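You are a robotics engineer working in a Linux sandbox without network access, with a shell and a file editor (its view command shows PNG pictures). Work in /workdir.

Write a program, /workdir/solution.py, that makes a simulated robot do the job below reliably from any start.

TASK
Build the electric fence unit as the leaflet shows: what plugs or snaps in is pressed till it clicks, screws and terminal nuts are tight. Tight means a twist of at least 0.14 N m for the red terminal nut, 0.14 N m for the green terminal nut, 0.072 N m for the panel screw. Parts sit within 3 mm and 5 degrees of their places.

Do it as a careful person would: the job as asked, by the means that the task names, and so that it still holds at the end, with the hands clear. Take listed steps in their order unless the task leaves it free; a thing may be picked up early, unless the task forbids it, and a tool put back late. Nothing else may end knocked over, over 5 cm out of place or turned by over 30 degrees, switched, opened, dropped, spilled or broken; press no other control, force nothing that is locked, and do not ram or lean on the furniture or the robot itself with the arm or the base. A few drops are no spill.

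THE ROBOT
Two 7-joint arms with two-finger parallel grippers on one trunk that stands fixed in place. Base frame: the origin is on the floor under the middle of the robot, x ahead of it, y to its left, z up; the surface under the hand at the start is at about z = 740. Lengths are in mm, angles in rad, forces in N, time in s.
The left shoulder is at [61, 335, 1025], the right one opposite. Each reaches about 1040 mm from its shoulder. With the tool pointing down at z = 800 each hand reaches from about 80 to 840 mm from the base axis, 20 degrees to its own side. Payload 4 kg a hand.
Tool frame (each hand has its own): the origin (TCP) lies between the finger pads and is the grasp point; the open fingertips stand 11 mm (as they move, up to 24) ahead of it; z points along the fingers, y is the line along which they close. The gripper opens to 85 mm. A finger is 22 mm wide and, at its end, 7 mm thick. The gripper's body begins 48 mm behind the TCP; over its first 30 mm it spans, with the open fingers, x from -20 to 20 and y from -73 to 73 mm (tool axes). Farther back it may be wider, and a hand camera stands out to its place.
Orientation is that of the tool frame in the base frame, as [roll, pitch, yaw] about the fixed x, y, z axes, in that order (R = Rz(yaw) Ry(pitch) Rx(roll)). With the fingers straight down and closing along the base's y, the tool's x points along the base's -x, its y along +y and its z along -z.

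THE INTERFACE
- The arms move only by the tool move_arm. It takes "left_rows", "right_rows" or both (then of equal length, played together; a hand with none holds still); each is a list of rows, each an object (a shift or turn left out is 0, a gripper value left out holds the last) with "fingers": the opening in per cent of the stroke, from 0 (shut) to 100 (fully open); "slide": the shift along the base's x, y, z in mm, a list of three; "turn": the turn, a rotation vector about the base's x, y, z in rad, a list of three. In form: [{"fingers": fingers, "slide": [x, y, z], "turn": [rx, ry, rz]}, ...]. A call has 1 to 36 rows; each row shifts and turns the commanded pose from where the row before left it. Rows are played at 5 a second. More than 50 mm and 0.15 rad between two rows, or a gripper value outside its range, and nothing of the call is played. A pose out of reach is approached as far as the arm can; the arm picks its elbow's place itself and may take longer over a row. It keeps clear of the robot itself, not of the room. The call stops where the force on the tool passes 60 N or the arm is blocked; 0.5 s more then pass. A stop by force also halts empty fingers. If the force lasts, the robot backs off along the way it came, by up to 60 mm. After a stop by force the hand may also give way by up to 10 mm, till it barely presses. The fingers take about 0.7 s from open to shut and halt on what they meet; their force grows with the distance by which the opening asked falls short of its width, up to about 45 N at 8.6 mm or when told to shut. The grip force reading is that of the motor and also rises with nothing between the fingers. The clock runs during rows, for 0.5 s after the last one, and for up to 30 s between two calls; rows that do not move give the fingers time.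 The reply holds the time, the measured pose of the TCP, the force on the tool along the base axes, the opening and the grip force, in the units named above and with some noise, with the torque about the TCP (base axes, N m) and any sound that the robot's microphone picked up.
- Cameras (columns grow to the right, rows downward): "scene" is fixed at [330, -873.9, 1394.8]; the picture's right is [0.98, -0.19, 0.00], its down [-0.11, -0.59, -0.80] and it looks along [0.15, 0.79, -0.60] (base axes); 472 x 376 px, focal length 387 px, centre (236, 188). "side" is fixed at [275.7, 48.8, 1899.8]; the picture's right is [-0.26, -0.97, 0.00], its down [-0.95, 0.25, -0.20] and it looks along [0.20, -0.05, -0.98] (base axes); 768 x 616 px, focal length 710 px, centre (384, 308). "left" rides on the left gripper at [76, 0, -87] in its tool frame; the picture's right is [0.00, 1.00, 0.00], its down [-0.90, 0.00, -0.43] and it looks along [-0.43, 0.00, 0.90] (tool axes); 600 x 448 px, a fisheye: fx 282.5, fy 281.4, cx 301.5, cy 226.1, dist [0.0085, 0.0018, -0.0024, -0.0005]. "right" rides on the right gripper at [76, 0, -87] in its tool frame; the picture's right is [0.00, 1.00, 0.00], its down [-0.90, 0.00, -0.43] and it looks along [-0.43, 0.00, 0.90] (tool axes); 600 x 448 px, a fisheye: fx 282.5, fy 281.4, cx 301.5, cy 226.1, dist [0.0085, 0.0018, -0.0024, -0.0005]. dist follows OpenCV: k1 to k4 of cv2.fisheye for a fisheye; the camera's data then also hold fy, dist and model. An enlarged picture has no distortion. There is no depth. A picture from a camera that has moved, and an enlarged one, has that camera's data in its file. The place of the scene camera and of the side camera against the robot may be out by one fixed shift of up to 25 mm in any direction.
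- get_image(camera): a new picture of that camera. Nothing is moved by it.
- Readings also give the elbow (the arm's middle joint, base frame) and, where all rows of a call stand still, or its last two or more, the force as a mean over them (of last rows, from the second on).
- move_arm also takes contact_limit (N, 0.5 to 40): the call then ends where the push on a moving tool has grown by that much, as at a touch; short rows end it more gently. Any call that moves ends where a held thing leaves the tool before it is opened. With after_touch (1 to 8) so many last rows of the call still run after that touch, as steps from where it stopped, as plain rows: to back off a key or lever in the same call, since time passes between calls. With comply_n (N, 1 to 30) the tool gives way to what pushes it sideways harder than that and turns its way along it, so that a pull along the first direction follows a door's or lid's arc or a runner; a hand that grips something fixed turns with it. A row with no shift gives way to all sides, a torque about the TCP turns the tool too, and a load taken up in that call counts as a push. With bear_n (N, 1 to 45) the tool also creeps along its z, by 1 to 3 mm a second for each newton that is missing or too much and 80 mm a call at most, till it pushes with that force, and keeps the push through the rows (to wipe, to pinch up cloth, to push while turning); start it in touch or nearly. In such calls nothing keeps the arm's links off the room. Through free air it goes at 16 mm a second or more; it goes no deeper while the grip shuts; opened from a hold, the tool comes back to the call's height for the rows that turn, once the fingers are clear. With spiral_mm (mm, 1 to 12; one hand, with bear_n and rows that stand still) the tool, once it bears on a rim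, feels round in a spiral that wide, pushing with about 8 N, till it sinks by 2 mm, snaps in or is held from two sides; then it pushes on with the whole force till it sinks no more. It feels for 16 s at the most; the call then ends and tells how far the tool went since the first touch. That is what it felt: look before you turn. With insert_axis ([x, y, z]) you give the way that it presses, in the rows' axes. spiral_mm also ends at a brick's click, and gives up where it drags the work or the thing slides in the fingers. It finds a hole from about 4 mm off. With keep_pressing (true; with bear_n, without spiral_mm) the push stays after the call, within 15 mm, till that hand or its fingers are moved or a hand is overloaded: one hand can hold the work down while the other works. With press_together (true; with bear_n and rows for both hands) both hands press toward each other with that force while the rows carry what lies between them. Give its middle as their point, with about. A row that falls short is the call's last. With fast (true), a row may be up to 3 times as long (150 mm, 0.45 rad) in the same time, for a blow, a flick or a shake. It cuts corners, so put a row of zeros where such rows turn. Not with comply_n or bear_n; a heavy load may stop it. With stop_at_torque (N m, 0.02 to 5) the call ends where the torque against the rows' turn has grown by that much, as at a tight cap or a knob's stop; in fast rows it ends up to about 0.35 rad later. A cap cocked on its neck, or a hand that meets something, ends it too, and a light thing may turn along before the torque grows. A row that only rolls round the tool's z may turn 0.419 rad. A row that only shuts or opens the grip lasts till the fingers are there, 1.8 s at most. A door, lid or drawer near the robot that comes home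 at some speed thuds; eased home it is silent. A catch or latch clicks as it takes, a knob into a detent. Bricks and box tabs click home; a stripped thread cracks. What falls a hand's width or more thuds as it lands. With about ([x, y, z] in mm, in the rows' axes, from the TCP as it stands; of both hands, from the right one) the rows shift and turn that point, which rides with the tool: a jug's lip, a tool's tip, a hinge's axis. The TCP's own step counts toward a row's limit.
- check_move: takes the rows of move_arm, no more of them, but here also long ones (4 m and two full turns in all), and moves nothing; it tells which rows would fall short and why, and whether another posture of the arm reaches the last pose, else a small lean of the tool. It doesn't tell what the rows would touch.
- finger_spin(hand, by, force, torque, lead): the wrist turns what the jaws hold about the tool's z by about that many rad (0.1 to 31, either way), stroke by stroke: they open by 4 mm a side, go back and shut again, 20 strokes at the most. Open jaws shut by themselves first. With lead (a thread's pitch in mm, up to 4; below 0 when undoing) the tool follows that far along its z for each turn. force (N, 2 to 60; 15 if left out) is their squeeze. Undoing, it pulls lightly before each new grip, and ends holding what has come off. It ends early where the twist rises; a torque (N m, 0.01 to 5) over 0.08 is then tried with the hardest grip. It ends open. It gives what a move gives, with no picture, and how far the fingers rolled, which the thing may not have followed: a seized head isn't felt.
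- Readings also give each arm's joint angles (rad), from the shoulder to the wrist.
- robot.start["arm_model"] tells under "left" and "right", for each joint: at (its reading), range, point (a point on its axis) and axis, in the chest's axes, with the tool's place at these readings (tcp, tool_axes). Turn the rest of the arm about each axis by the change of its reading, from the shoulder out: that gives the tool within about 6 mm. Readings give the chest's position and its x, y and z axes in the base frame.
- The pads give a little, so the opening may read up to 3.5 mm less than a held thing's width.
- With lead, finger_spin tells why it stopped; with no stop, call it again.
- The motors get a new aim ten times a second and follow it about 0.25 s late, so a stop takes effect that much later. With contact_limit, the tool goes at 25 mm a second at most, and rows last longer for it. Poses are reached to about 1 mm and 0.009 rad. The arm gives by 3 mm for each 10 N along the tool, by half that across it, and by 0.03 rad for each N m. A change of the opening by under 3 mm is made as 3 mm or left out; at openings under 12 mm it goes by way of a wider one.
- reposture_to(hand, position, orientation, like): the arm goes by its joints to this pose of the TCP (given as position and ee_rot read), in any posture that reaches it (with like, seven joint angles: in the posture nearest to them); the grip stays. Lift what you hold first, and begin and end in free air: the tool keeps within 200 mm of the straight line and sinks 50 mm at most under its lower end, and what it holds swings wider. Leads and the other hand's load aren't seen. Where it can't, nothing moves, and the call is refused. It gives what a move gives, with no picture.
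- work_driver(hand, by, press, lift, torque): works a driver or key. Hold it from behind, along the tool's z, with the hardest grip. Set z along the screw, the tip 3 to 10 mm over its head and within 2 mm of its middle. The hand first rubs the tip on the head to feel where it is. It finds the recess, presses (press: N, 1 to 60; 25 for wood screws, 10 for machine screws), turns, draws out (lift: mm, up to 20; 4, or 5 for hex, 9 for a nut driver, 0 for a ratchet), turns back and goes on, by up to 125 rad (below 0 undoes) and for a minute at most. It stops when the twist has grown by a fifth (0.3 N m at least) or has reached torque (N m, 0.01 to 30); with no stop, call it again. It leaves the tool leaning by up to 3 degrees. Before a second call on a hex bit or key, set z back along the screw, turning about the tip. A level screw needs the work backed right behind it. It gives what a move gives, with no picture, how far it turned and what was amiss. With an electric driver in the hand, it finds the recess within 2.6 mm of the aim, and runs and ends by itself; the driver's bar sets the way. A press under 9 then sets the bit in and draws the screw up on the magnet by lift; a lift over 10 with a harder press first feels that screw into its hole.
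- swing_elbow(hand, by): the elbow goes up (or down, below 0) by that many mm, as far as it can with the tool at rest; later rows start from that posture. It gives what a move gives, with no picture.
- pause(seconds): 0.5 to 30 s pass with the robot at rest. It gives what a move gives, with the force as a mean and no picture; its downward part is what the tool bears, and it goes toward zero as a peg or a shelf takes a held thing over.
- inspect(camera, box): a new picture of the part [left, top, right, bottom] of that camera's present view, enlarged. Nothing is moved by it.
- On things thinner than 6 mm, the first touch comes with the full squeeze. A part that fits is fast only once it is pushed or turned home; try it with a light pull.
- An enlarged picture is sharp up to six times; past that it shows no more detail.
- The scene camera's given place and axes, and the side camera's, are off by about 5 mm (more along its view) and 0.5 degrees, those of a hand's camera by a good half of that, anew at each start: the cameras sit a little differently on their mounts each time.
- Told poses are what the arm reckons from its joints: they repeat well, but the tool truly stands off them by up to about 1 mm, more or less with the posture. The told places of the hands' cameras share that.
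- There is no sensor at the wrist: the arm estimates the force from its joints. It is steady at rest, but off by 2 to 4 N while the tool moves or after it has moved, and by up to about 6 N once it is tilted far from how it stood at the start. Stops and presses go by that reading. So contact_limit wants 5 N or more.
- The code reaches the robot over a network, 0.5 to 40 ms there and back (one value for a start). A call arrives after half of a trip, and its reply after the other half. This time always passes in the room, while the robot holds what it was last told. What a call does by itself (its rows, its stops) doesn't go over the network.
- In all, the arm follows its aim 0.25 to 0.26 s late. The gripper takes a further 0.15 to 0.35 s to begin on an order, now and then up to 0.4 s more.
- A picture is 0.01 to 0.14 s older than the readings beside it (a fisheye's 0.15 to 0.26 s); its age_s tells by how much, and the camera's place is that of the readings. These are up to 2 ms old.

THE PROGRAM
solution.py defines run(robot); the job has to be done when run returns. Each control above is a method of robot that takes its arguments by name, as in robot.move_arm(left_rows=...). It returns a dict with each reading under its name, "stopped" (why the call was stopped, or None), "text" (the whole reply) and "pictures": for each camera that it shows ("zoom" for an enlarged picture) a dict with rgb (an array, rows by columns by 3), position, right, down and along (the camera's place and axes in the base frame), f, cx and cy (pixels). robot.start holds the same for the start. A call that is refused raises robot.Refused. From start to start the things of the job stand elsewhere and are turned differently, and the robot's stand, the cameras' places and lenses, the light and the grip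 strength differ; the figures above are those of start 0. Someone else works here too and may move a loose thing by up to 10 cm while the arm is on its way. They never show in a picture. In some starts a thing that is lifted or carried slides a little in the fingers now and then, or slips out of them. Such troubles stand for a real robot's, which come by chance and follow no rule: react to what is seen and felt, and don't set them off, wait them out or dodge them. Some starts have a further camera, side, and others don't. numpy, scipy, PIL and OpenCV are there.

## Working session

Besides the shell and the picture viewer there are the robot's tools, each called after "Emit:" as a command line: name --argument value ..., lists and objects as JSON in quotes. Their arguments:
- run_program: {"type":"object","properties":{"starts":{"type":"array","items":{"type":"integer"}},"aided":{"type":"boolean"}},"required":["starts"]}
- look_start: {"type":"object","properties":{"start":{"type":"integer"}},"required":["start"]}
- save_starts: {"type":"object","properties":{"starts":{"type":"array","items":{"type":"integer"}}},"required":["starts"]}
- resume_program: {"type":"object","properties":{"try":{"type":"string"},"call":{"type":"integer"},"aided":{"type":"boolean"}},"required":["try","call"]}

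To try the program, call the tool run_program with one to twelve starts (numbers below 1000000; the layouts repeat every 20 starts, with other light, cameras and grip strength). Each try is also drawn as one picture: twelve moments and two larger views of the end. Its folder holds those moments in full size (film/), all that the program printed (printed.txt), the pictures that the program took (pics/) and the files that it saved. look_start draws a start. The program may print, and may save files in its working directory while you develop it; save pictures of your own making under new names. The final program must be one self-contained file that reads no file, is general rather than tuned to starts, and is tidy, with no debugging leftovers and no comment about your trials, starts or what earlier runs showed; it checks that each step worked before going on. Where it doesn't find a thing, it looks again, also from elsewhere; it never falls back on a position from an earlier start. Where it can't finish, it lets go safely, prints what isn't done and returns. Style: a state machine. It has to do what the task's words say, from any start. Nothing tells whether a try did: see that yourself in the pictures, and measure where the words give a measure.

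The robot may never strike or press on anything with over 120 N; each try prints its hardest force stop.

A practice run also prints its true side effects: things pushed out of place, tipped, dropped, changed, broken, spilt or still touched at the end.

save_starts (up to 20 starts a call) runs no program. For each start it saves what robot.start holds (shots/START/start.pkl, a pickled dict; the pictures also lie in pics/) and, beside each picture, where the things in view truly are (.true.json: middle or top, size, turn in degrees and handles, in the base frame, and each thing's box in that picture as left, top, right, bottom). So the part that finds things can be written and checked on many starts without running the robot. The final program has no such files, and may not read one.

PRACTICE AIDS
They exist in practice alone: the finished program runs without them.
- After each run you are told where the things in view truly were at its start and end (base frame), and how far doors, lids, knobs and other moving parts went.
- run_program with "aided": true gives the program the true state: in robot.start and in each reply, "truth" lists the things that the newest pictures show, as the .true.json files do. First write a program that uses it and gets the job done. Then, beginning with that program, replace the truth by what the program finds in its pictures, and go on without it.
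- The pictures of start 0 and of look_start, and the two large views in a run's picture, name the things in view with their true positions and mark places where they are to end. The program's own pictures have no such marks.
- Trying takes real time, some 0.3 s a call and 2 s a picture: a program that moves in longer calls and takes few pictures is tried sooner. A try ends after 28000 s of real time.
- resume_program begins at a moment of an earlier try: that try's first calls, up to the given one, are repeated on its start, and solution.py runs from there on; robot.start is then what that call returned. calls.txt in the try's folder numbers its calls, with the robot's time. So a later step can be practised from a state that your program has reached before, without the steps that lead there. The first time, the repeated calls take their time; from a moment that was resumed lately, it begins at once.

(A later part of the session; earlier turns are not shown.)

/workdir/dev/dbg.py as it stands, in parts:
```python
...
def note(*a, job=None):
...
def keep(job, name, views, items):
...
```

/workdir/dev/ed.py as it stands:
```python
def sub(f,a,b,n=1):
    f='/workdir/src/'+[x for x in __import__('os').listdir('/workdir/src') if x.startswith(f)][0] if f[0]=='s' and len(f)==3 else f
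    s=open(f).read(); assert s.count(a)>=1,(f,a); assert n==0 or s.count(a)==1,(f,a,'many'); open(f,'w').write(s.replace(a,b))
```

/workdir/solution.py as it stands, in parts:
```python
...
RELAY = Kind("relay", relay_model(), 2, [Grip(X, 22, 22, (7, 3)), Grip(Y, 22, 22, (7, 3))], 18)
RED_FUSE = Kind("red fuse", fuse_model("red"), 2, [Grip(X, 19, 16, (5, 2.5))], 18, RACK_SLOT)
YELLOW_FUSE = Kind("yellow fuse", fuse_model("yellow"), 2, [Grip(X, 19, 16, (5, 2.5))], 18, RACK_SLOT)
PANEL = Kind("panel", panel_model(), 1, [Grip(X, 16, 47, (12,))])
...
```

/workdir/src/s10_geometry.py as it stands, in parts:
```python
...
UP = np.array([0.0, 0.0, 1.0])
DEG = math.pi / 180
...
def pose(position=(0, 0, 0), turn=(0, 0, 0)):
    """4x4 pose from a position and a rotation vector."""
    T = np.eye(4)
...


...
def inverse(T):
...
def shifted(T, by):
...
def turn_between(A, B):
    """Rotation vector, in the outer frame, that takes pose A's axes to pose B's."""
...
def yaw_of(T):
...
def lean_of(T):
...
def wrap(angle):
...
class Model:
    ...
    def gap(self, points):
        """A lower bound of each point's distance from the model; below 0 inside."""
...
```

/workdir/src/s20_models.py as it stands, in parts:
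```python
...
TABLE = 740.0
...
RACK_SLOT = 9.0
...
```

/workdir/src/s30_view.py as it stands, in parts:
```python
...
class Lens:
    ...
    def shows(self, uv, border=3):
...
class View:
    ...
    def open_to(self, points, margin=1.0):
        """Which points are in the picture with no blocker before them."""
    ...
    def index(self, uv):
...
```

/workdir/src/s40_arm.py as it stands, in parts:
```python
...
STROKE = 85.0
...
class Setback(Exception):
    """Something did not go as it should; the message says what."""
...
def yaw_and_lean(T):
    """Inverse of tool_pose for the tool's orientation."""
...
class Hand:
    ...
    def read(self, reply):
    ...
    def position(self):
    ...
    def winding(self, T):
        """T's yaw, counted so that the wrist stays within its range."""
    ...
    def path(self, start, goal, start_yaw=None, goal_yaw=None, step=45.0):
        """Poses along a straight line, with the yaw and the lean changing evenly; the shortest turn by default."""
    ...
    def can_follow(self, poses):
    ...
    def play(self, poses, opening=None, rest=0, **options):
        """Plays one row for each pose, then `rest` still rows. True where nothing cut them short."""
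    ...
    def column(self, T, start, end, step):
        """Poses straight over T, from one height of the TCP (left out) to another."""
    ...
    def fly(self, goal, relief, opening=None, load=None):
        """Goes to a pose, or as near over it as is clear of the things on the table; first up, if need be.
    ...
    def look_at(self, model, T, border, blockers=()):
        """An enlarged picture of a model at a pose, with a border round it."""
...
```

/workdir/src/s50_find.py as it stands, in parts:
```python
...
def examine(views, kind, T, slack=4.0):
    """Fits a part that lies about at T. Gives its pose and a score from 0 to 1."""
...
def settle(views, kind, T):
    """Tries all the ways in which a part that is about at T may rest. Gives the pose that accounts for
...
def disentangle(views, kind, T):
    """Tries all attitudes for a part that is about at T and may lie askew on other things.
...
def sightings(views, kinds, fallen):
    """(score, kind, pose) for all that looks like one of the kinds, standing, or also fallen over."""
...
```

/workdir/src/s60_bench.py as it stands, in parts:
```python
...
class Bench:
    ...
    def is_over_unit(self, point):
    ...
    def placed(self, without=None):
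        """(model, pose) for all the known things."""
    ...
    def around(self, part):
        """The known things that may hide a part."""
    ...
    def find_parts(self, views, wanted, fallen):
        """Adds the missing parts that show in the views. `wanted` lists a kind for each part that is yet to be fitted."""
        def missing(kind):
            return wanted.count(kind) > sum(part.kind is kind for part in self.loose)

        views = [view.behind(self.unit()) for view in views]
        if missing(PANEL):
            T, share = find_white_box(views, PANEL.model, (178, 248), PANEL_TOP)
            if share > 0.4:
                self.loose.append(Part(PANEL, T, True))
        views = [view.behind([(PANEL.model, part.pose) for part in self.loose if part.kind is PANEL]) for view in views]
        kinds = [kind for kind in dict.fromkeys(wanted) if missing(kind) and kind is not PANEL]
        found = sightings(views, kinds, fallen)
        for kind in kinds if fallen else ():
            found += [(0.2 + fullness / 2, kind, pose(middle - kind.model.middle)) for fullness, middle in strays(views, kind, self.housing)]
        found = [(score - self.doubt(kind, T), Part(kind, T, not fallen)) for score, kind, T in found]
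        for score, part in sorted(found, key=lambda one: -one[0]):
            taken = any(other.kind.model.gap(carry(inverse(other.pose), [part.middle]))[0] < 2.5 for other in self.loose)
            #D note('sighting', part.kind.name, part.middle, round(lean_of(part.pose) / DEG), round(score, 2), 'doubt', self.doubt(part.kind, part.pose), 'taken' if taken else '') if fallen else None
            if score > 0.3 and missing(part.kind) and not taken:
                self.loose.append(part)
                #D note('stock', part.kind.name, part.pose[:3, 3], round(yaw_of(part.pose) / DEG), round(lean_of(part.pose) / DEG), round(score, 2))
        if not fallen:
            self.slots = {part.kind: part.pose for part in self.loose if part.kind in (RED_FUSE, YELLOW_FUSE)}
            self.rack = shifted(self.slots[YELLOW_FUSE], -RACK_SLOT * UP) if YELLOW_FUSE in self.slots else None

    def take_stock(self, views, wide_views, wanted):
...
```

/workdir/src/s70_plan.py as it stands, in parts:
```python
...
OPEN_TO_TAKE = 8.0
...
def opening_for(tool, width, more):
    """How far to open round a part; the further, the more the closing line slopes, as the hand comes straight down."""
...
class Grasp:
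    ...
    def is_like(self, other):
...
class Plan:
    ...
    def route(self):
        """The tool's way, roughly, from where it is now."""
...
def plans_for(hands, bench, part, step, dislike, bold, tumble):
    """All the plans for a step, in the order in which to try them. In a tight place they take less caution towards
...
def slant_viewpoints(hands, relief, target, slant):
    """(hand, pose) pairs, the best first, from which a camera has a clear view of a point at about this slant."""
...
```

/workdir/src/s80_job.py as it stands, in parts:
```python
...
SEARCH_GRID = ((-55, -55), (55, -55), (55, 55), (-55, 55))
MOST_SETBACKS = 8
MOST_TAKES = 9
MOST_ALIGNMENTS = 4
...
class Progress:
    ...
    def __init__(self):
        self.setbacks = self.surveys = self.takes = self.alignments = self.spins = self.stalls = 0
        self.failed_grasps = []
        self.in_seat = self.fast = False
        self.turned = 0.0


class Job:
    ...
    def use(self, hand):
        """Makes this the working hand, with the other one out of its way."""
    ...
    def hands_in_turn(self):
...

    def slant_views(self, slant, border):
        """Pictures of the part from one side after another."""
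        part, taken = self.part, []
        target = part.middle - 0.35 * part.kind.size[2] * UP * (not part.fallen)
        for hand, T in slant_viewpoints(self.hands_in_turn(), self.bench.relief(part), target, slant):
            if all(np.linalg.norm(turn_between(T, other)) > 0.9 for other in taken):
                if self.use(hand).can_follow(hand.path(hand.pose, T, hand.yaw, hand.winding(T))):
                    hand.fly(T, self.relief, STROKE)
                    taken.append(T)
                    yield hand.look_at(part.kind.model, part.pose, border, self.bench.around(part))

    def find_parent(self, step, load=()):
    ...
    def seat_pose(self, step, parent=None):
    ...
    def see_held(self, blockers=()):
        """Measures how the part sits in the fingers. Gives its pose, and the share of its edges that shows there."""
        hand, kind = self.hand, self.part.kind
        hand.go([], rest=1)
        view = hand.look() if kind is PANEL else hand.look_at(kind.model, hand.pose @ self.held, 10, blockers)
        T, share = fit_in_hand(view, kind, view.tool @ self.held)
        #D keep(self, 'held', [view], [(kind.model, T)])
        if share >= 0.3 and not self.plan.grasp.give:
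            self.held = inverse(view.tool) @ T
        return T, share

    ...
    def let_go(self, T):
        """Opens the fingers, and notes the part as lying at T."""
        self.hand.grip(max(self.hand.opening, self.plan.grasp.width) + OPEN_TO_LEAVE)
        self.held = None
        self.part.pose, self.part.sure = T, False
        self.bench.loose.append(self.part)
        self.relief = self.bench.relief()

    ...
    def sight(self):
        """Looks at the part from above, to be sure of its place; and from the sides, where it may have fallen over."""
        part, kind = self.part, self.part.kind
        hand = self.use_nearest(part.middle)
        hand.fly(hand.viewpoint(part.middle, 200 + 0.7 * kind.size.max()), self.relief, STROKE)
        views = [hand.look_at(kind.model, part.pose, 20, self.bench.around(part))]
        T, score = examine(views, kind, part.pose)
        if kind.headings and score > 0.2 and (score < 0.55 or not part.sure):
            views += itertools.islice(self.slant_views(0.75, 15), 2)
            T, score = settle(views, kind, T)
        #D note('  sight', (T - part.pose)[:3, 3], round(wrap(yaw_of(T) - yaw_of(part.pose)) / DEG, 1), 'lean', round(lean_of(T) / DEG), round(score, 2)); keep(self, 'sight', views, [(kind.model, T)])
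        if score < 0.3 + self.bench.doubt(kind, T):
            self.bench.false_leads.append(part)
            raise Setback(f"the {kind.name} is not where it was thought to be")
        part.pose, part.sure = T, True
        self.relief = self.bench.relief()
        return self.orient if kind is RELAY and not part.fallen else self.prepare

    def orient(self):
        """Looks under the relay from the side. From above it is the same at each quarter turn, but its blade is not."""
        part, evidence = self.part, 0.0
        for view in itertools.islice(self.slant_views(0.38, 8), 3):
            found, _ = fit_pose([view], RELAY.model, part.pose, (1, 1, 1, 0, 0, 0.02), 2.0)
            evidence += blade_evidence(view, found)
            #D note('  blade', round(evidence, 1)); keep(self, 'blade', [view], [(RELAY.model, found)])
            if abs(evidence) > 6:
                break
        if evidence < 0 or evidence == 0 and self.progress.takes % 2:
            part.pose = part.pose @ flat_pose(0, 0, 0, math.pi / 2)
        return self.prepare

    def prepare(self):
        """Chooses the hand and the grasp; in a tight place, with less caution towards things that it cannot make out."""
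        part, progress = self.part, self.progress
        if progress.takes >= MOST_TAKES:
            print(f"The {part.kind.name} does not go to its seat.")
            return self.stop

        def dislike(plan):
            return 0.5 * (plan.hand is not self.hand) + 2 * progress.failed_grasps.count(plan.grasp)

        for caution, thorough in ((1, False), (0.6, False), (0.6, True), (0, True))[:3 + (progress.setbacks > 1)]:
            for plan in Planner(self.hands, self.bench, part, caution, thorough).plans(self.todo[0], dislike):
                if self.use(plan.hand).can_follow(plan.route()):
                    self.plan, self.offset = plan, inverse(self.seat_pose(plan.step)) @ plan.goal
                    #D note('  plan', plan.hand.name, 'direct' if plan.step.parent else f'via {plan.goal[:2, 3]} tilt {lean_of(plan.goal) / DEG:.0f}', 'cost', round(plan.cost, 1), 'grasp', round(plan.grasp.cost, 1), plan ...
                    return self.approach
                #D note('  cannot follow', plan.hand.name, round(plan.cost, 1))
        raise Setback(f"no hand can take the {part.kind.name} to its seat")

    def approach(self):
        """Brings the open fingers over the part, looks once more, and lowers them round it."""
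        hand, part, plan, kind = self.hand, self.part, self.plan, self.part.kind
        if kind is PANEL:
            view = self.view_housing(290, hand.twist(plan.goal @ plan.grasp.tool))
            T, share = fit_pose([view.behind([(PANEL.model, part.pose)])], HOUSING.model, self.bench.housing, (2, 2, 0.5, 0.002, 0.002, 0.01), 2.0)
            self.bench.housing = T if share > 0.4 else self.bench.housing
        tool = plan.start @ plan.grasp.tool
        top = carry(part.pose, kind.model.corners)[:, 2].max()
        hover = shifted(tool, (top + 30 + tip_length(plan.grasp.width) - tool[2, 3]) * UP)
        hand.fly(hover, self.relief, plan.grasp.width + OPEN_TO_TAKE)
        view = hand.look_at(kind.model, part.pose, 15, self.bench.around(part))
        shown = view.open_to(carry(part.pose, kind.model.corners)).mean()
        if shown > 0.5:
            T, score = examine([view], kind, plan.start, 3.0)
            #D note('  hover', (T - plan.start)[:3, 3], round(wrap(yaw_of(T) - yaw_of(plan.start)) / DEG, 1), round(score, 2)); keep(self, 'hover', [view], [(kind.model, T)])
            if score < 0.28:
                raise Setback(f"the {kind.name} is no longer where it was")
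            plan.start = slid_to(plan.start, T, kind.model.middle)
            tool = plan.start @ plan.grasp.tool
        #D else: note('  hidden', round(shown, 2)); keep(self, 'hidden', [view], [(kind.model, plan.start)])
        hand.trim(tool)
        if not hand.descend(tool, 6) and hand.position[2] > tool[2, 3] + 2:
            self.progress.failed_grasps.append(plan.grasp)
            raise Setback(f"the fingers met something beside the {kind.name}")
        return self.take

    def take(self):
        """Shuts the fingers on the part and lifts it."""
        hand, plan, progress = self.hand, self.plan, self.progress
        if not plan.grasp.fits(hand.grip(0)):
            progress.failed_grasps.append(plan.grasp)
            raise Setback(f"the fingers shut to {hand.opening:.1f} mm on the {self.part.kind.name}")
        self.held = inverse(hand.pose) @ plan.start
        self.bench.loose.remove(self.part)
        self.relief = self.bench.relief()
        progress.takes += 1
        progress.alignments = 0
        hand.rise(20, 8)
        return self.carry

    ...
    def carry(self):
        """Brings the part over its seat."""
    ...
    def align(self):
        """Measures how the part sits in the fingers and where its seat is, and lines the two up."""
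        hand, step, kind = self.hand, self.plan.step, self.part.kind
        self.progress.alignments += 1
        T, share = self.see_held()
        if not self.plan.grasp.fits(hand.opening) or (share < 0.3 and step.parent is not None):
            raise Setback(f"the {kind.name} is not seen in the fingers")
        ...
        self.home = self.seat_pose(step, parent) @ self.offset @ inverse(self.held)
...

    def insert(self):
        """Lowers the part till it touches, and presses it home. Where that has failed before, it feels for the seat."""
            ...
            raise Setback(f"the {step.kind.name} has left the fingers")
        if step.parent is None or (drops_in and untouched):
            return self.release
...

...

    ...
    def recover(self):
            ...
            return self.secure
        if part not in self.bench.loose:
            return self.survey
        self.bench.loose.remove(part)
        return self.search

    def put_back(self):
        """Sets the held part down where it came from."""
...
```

```bash
cd /workdir && python3 - <<'E'
import sys; sys.path.insert(0,'dev')
from ed import sub
sub('s60','''            taken = any(other.kind.model.gap(carry(inverse(other.pose), [part.middle]))[0] < 2.5 for other in self.loose)
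''','''            taken = not self.is_over_unit(part.middle) and any(model.gap(carry(inverse(T), [part.middle]))[0] < 2.5 for model, T in self.placed())
''')
sub('s60','''        if not fallen:
            self.slots = {part.kind: part.pose for part in self.loose if part.kind in (RED_FUSE, YELLOW_FUSE)}
            self.rack = shifted(self.slots[YELLOW_FUSE], -RACK_SLOT * UP) if YELLOW_FUSE in self.slots else None
''','''        for part in self.loose:
            if part.kind.stand and not part.fallen and not self.is_over_unit(part.middle):
                self.slots.setdefault(part.kind, part.pose)
        if YELLOW_FUSE in self.slots:
            self.rack = shifted(self.slots[YELLOW_FUSE], -RACK_SLOT * UP)
''')
sub('s80','MOST_SETBACKS = 8\nMOST_TAKES = 9','MOST_SETBACKS = 12\nMOST_TAKES = 12')
sub('s80','self.takes = self.alignments','self.takes = self.asides = self.alignments')
sub('s80','''    def slant_views(self, slant, border):
        """Pictures of the part from one side after another."""
        part, taken = self.part, []
        target = part.middle - 0.35 * part.kind.size[2] * UP * (not part.fallen)
        for hand, T in slant_viewpoints(self.hands_in_turn(), self.bench.relief(part), target, slant):
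            if all(np.linalg.norm(turn_between(T, other)) > 0.9 for other in taken):
                if self.use(hand).can_follow(hand.path(hand.pose, T, hand.yaw, hand.winding(T))):
                    hand.fly(T, self.relief, STROKE)
                    taken.append(T)
                    yield hand.look_at(part.kind.model, part.pose, border, self.bench.around(part))
''','''    def slant_views(self, target, slants, border):
        """Pictures of the part from one side after another, at the first of these slants at which a point on it shows."""
        part, relief, taken = self.part, self.bench.relief(self.part), []
        for hand, T in (option for slant in slants for option in slant_viewpoints(self.hands_in_turn(), relief, target, slant)):
            if all(np.linalg.norm(turn_between(T, other)) > 0.9 for other in taken):
                if self.use(hand).can_follow(hand.path(hand.pose, T, hand.yaw, hand.winding(T))):
                    hand.fly(T, self.relief, STROKE)
                    taken.append(T)
                    yield hand.look_at(part.kind.model, part.pose, border, self.bench.around(part))

    def make_out(self, view):
        """Finds how the part lies, from a view from above and two from the sides. Gives its pose and a score."""
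        part, kind = self.part, self.part.kind
        part.askew = kind is PANEL or self.bench.is_over_unit(part.middle)
        if not part.askew:
            part.pose = max([(0.3, kind, part.pose), *sightings([view], [kind], True)], key=lambda one: one[0])[2]
        views = [view, *itertools.islice(self.slant_views(part.middle, (0.75, 1.05, 1.3), 15 + 10 * part.askew), 2)]
        T, score = (part.pose, 0.0) if part.askew else settle(views, kind, part.pose)
        if part.askew or (score < 0.45 and not self.progress.asides):
            found, share = disentangle(views, kind, part.pose)
            if part.askew or share > 0.5:
                T, score, part.askew = found, math.sqrt(share), True
        #D note('  made out', 'askew' if part.askew else '', round(score, 2)); keep(self, 'slant', views, [(kind.model, T)])
        return T, score
''')
sub('s80','not self.plan.grasp.give','not self.plan.grasp.rough')
sub('s80','self.part.pose, self.part.sure = T, False','self.part.pose, self.part.sure, self.part.askew = T, False, False')
sub('s80','''        views = [hand.look_at(kind.model, part.pose, 20, self.bench.around(part))]
        T, score = examine(views, kind, part.pose)
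        if kind.headings and score > 0.2 and (score < 0.55 or not part.sure):
            views += itertools.islice(self.slant_views(0.75, 15), 2)
            T, score = settle(views, kind, T)
        #D note('  sight', (T - part.pose)[:3, 3], round(wrap(yaw_of(T) - yaw_of(part.pose)) / DEG, 1), 'lean', round(lean_of(T) / DEG), round(score, 2)); keep(self, 'sight', views, [(kind.model, T)])
''','''        view = hand.look_at(kind.model, part.pose, 20 if part.sure else 30, self.bench.around(part))
        T, score = examine([view], kind, part.pose)
        if not part.sure or (kind.headings and 0.2 < score < 0.55):
            T, score = self.make_out(view)
        #D note('  sight', (T - part.pose)[:3, 3], round(wrap(yaw_of(T) - yaw_of(part.pose)) / DEG, 1), 'lean', round(lean_of(T) / DEG), round(score, 2)); keep(self, 'sight', [view], [(kind.model, T)])
''')
sub('s80','return self.orient if kind is RELAY and not part.fallen else self.prepare','return self.orient if kind is RELAY and not (part.fallen or part.askew) else self.prepare')
sub('s80','itertools.islice(self.slant_views(0.38, 8), 3)','itertools.islice(self.slant_views(carry(part.pose, 4.4 * UP), (0.38,), 8), 3)')
s=open('src/s80_job.py').read()
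a=s.index('    def prepare(self):'); b=s.index('    def approach(self):')
s=s[:a]+'''    def prepare(self):
        """Chooses the hand and the grasp."""
        part, progress = self.part, self.progress
        if progress.takes >= MOST_TAKES:
            print(f"The {part.kind.name} does not go to its seat.")
            return self.stop

        def dislike(hand, grasp):
            return 0.5 * (hand is not self.hand) + 2 * sum(grasp.is_like(other) for other in progress.failed_grasps)

        tumble = part.fallen and not part.askew and progress.asides > 0
        for plan in plans_for(self.hands, self.bench, part, self.todo[0], dislike, progress.setbacks > 1, tumble):
            if self.use(plan.hand).can_follow(plan.route()):
                self.plan, self.offset = plan, inverse(self.seat_pose(plan.step)) @ plan.goal
                #D note('  plan', plan.hand.name, 'direct' if plan.step.parent else f'via {plan.goal[:2, 3]} tilt {lean_of(plan.goal) / DEG:.0f}', 'rough' * plan.grasp.rough, 'cost', round(plan.cost, 1), 'grasp', round(plan.grasp.cost, 1), plan.grasp.width, 'lean', yaw_and_lean(plan.start @ plan.grasp.tool)[1] / DEG, yaw_and_lean(plan.goal @ plan.grasp.tool)[1] / DEG)
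                return self.approach
            #D note('  cannot follow', plan.hand.name, round(plan.cost, 1))
        raise Setback(f"no hand can take the {part.kind.name} to its seat")

'''+s[b:]
open('src/s80_job.py','w').write(s)
sub('s80','''        hand.fly(hover, self.relief, plan.grasp.width + OPEN_TO_TAKE)
        view = hand.look_at(kind.model, part.pose, 15, self.bench.around(part))
        shown = view.open_to(carry(part.pose, kind.model.corners)).mean()
        if shown > 0.5:
''','''        hand.fly(hover, self.relief, opening_for(tool, plan.grasp.width, OPEN_TO_TAKE))
        view = hand.look_at(kind.model, part.pose, 15, self.bench.around(part))
        shown = view.open_to(carry(part.pose, kind.model.corners)).mean()
        if shown > 0.5 and not part.askew:
''')
sub('s80','''        self.held = inverse(hand.pose) @ plan.start
        self.bench.loose.remove(self.part)
''','''        self.held = inverse(hand.pose) @ plan.start
        if self.part.askew and not hand.play(hand.column(hand.pose, hand.position[2], hand.position[2] + 12, 3), contact_limit=20):
            progress.failed_grasps.append(plan.grasp)
            self.held = None
            raise Setback(f"the {self.part.kind.name} has not come up with the fingers")
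        self.bench.loose.remove(self.part)
''')
sub('s80','''        progress.takes += 1
''','''        progress.takes += 1
        progress.asides += plan.grasp.rough
''')
sub('s80','(share < 0.3 and step.parent is not None)','(share < 0.3 and step.entry)')
sub('s80','if step.parent is None or (drops_in and untouched):','if not step.entry or (drops_in and untouched):')
sub('s80','''        if part not in self.bench.loose:
            return self.survey
''','''        if part not in self.bench.loose:
            return self.survey
        if part.kind is PANEL and not part.sure and part not in self.bench.false_leads:
            part.pose = shifted(part.pose, (TABLE + 40 - part.pose[2, 3]) * UP)
            return self.sight
''')
E
sed -n 150,330p src/s80_job.py
```

```text
        """Opens the fingers, and notes the part as lying at T."""
        self.hand.grip(max(self.hand.opening, self.plan.grasp.width) + OPEN_TO_LEAVE)
        self.held = None
        self.part.pose, self.part.sure, self.part.askew = T, False, False
        self.bench.loose.append(self.part)
        self.relief = self.bench.relief()

    def touch_top(self):
        """Lowers the shut fingertips onto the part in its seat."""
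        step = self.todo[0]
        top = carry(self.seat_pose(step), step.kind.model.high[2] * UP)
        options = pushing_poses(self.hands_in_turn(), self.bench.relief(self.part), top)
        if not options:
            raise Setback(f"there is no room for the fingertips on the {step.kind.name}")
        hand, self.home = options[0]
        self.use(hand).fly(shifted(self.home, 25 * UP), self.relief, 0)
        hand.trim(self.home)
        hand.descend(shifted(self.home, -3 * UP), 20, 7)
        #D note('  top felt', round(self.proud(), 1))

    # Getting to know the table

    def locate(self):
        """Finds the housing."""
        hand, views = self.use(self.right), []
        for place in LOOKOUTS:
            hand.fly(hand.viewpoint(np.array([*place, TABLE]), 450, 0, (0, -0.2, 0)), self.relief, STROKE)
            views.append(hand.look())
            if len(views) > 1:
                T, share = find_white_box(views, EMPTY_HOUSING, (170, 240), RIM)
                #D note('housing', None if T is None else (T[:3, 3], yaw_of(T) / DEG), share); keep(self, 'locate', views, [] if T is None else [(EMPTY_HOUSING, T)])
                if share > (0.4 if place == LOOKOUTS[-1] else 0.6):
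                    self.bench.housing = flat_pose(*T[:2, 3], TABLE, yaw_of(T))
                    self.relief = self.bench.relief()
                    return self.calibrate
        print("The housing is not to be seen.")
        return self.stop

    def calibrate(self):
        """Measures, on the housing, how each camera sits on its hand."""
        change = self.progress.setbacks % 4
        for hand in self.hands:
            self.use(hand)
            views = [self.view_housing(distance + 8 * change, (twist + 0.2 * change) * hand.side, lean)
                     for distance, twist, lean in CALIBRATION_VIEWS]
            housing, mount, error = calibrate(views, self.bench.housing)
            #D note('calibrated', housing[:3, 3], yaw_of(housing) / DEG, mount[:3, 3], round(error, 2)); keep(self, 'calib', views, [(HOUSING.model, housing)])
            if error > 2:
                raise Setback(f"the {hand.name} camera's views of the housing differ by {error:.1f} mm")
            self.bench.housing, hand.mount = housing, mount
        return self.survey

    def survey(self):
        """Looks over the table on both sides of the housing, and notes all that stands there."""
        shift = SURVEY_SHIFTS[self.progress.surveys % len(SURVEY_SHIFTS)]
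        self.progress.surveys += 1
        views, wide_views = [], []
        for hand in self.hands_in_turn():
            self.use(hand)
            for x, y in np.add(SURVEY_GRID, shift):
                target = self.bench.housing[:3, 3] + (x, y * hand.side, 0)
                hand.fly(hand.viewpoint(target, 370), self.relief, STROKE)
                views.append(hand.look(box=CLEAR_VIEW))
                wide_views.append(hand.look())
        #D keep(self, 'survey', views + wide_views, None)
        self.bench.take_stock(views, wide_views, [step.kind for step in self.todo])
        self.relief = self.bench.relief()
        return self.choose

    def search(self):
        """Looks for a lost part round the place where it was last seen."""
        place = np.array([*self.part.middle[:2], TABLE])
        hand, views, count = self.use_nearest(place), [], len(self.bench.loose)
        for x, y in SEARCH_GRID:
            hand.fly(hand.viewpoint(place + (x, y, 0), 320), self.relief, STROKE)
            views.append(hand.look(box=CLEAR_VIEW))
        #D keep(self, 'search', views, None)
        self.bench.find_parts(views, [step.kind for step in self.todo if step.kind is self.part.kind], True)
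        self.relief = self.bench.relief()
        return self.choose if len(self.bench.loose) > count and self.progress.setbacks % 2 else self.survey

    # Taking a part

    def choose(self):
        """Picks the part for the next step."""
        if not self.todo:
            return self.stop
        step = self.todo[0]
        parts = [part for part in self.bench.loose if part.kind is step.kind]
        if parts:
            self.part = min(parts, key=lambda part: np.linalg.norm(part.middle - self.seat_pose(step)[:3, 3]))
            return self.sight
        if self.progress.surveys < len(SURVEY_SHIFTS):
            return self.survey
        print(f"No {step.kind.name} is to be seen.")
        return self.stop

    def sight(self):
        """Looks at the part from above, to be sure of its place; and from the sides, where it may have fallen over."""
        part, kind = self.part, self.part.kind
        hand = self.use_nearest(part.middle)
        hand.fly(hand.viewpoint(part.middle, 200 + 0.7 * kind.size.max()), self.relief, STROKE)
        view = hand.look_at(kind.model, part.pose, 20 if part.sure else 30, self.bench.around(part))
        T, score = examine([view], kind, part.pose)
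        if not part.sure or (kind.headings and 0.2 < score < 0.55):
            T, score = self.make_out(view)
        #D note('  sight', (T - part.pose)[:3, 3], round(wrap(yaw_of(T) - yaw_of(part.pose)) / DEG, 1), 'lean', round(lean_of(T) / DEG), round(score, 2)); keep(self, 'sight', [view], [(kind.model, T)])
        if score < 0.3 + self.bench.doubt(kind, T):
            self.bench.false_leads.append(part)
            raise Setback(f"the {kind.name} is not where it was thought to be")
        part.pose, part.sure = T, True
        self.relief = self.bench.relief()
        return self.orient if kind is RELAY and not (part.fallen or part.askew) else self.prepare

    def orient(self):
        """Looks under the relay from the side. From above it is the same at each quarter turn, but its blade is not."""
        part, evidence = self.part, 0.0
        for view in itertools.islice(self.slant_views(carry(part.pose, 4.4 * UP), (0.38,), 8), 3):
            found, _ = fit_pose([view], RELAY.model, part.pose, (1, 1, 1, 0, 0, 0.02), 2.0)
            evidence += blade_evidence(view, found)
            #D note('  blade', round(evidence, 1)); keep(self, 'blade', [view], [(RELAY.model, found)])
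            if abs(evidence) > 6:
                break
        if evidence < 0 or evidence == 0 and self.progress.takes % 2:
            part.pose = part.pose @ flat_pose(0, 0, 0, math.pi / 2)
        return self.prepare

    def prepare(self):
        """Chooses the hand and the grasp."""
        part, progress = self.part, self.progress
        if progress.takes >= MOST_TAKES:
            print(f"The {part.kind.name} does not go to its seat.")
            return self.stop

        def dislike(hand, grasp):
            return 0.5 * (hand is not self.hand) + 2 * sum(grasp.is_like(other) for other in progress.failed_grasps)

        tumble = part.fallen and not part.askew and progress.asides > 0
        for plan in plans_for(self.hands, self.bench, part, self.todo[0], dislike, progress.setbacks > 1, tumble):
            if self.use(plan.hand).can_follow(plan.route()):
                self.plan, self.offset = plan, inverse(self.seat_pose(plan.step)) @ plan.goal
                #D note('  plan', plan.hand.name, 'direct' if plan.step.parent else f'via {plan.goal[:2, 3]} tilt {lean_of(plan.goal) / DEG:.0f}', 'rough' * plan.grasp.rough, 'cost', round(plan.cost, 1), 'grasp', round(plan.grasp.cost, 1), plan.grasp.width, 'lean', yaw_and_lean(plan.start @ plan.grasp.tool)[1] / DEG, yaw_and_lean(plan.goal @ plan.grasp.tool)[1] / DEG)
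                return self.approach
            #D note('  cannot follow', plan.hand.name, round(plan.cost, 1))
        raise Setback(f"no hand can take the {part.kind.name} to its seat")

    def approach(self):
        """Brings the open fingers over the part, looks once more, and lowers them round it."""
        hand, part, plan, kind = self.hand, self.part, self.plan, self.part.kind
        if kind is PANEL:
            view = self.view_housing(290, hand.twist(plan.goal @ plan.grasp.tool))
            T, share = fit_pose([view.behind([(PANEL.model, part.pose)])], HOUSING.model, self.bench.housing, (2, 2, 0.5, 0.002, 0.002, 0.01), 2.0)
            self.bench.housing = T if share > 0.4 else self.bench.housing
        tool = plan.start @ plan.grasp.tool
        top = carry(part.pose, kind.model.corners)[:, 2].max()
        hover = shifted(tool, (top + 30 + tip_length(plan.grasp.width) - tool[2, 3]) * UP)
        hand.fly(hover, self.relief, opening_for(tool, plan.grasp.width, OPEN_TO_TAKE))
        view = hand.look_at(kind.model, part.pose, 15, self.bench.around(part))
        shown = view.open_to(carry(part.pose, kind.model.corners)).mean()
        if shown > 0.5 and not part.askew:
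            T, score = examine([view], kind, plan.start, 3.0)
            #D note('  hover', (T - plan.start)[:3, 3], round(wrap(yaw_of(T) - yaw_of(plan.start)) / DEG, 1), round(score, 2)); keep(self, 'hover', [view], [(kind.model, T)])
            if score < 0.28:
                raise Setback(f"the {kind.name} is no longer where it was")
            plan.start = slid_to(plan.start, T, kind.model.middle)
            tool = plan.start @ plan.grasp.tool
        #D else: note('  hidden', round(shown, 2)); keep(self, 'hidden', [view], [(kind.model, plan.start)])
        hand.trim(tool)
        if not hand.descend(tool, 6) and hand.position[2] > tool[2, 3] + 2:
            self.progress.failed_grasps.append(plan.grasp)
            raise Setback(f"the fingers met something beside the {kind.name}")
        return self.take

    def take(self):
        """Shuts the fingers on the part and lifts it."""
        hand, plan, progress = self.hand, self.plan, self.progress
        if not plan.grasp.fits(hand.grip(0)):
            progress.failed_grasps.append(plan.grasp)
            raise Setback(f"the fingers shut to {hand.opening:.1f} mm on the {self.part.kind.name}")
        self.held = inverse(hand.pose) @ plan.start
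        if self.part.askew and not hand.play(hand.column(hand.pose, hand.position[2], hand.position[2] + 12, 3), contact_limit=20):
```

```bash
cd /workdir && ls src dev && wc -l src/*
```

```text
dev:
build.py
dbg.py
drops.py
dv.py
ed.py
fh2.py
fh3.py
fit_housing.py
found20.pk
found21.pk
found22.pk
found23.pk
found24.pk
found25.pk
found26.pk
found27.pk
found28.pk
found29.pk
found30.pk
found33.pk
found34.pk
found35.pk
found36.pk
found39.pk
found46.pk
found47.pk
found48.pk
found49.pk
found51.pk
found52.pk
found57.pk
found61.pk
found62.pk
fp.py
fp2.py
fparts.py
gripview.py
kinds.py
ldrop.py
lg
lib0.py
lst.py
mont.py
mounts.pk
ortho.py
pfit.py
pfit2.py
sumlog.py
survey_only.py
sv.py
t1.py
t2.py
t3.py
t4.py
t5.py
tcol.py
tfind.py
tpar.py
tplan.py
tri.py
tstock.py
v1.py
x1.py
x10.py
x11.py
x12.py
x13.py
x2.py
x3.py
x4.py
x5.py
x6.py
x7.py
x8.py
x9.py
xl.py
y1.py
y2.py
z1.py

src:
s00_head.py
s10_geometry.py
s20_models.py
s25_kit.py
s30_view.py
s40_arm.py
s50_find.py
s60_bench.py
s70_plan.py
s80_job.py
    11 src/s00_head.py
   175 src/s10_geometry.py
   139 src/s20_models.py
   120 src/s25_kit.py
   270 src/s30_view.py
   260 src/s40_arm.py
   240 src/s50_find.py
   245 src/s60_bench.py
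   260 src/s70_plan.py
   590 src/s80_job.py
  2310 total
```

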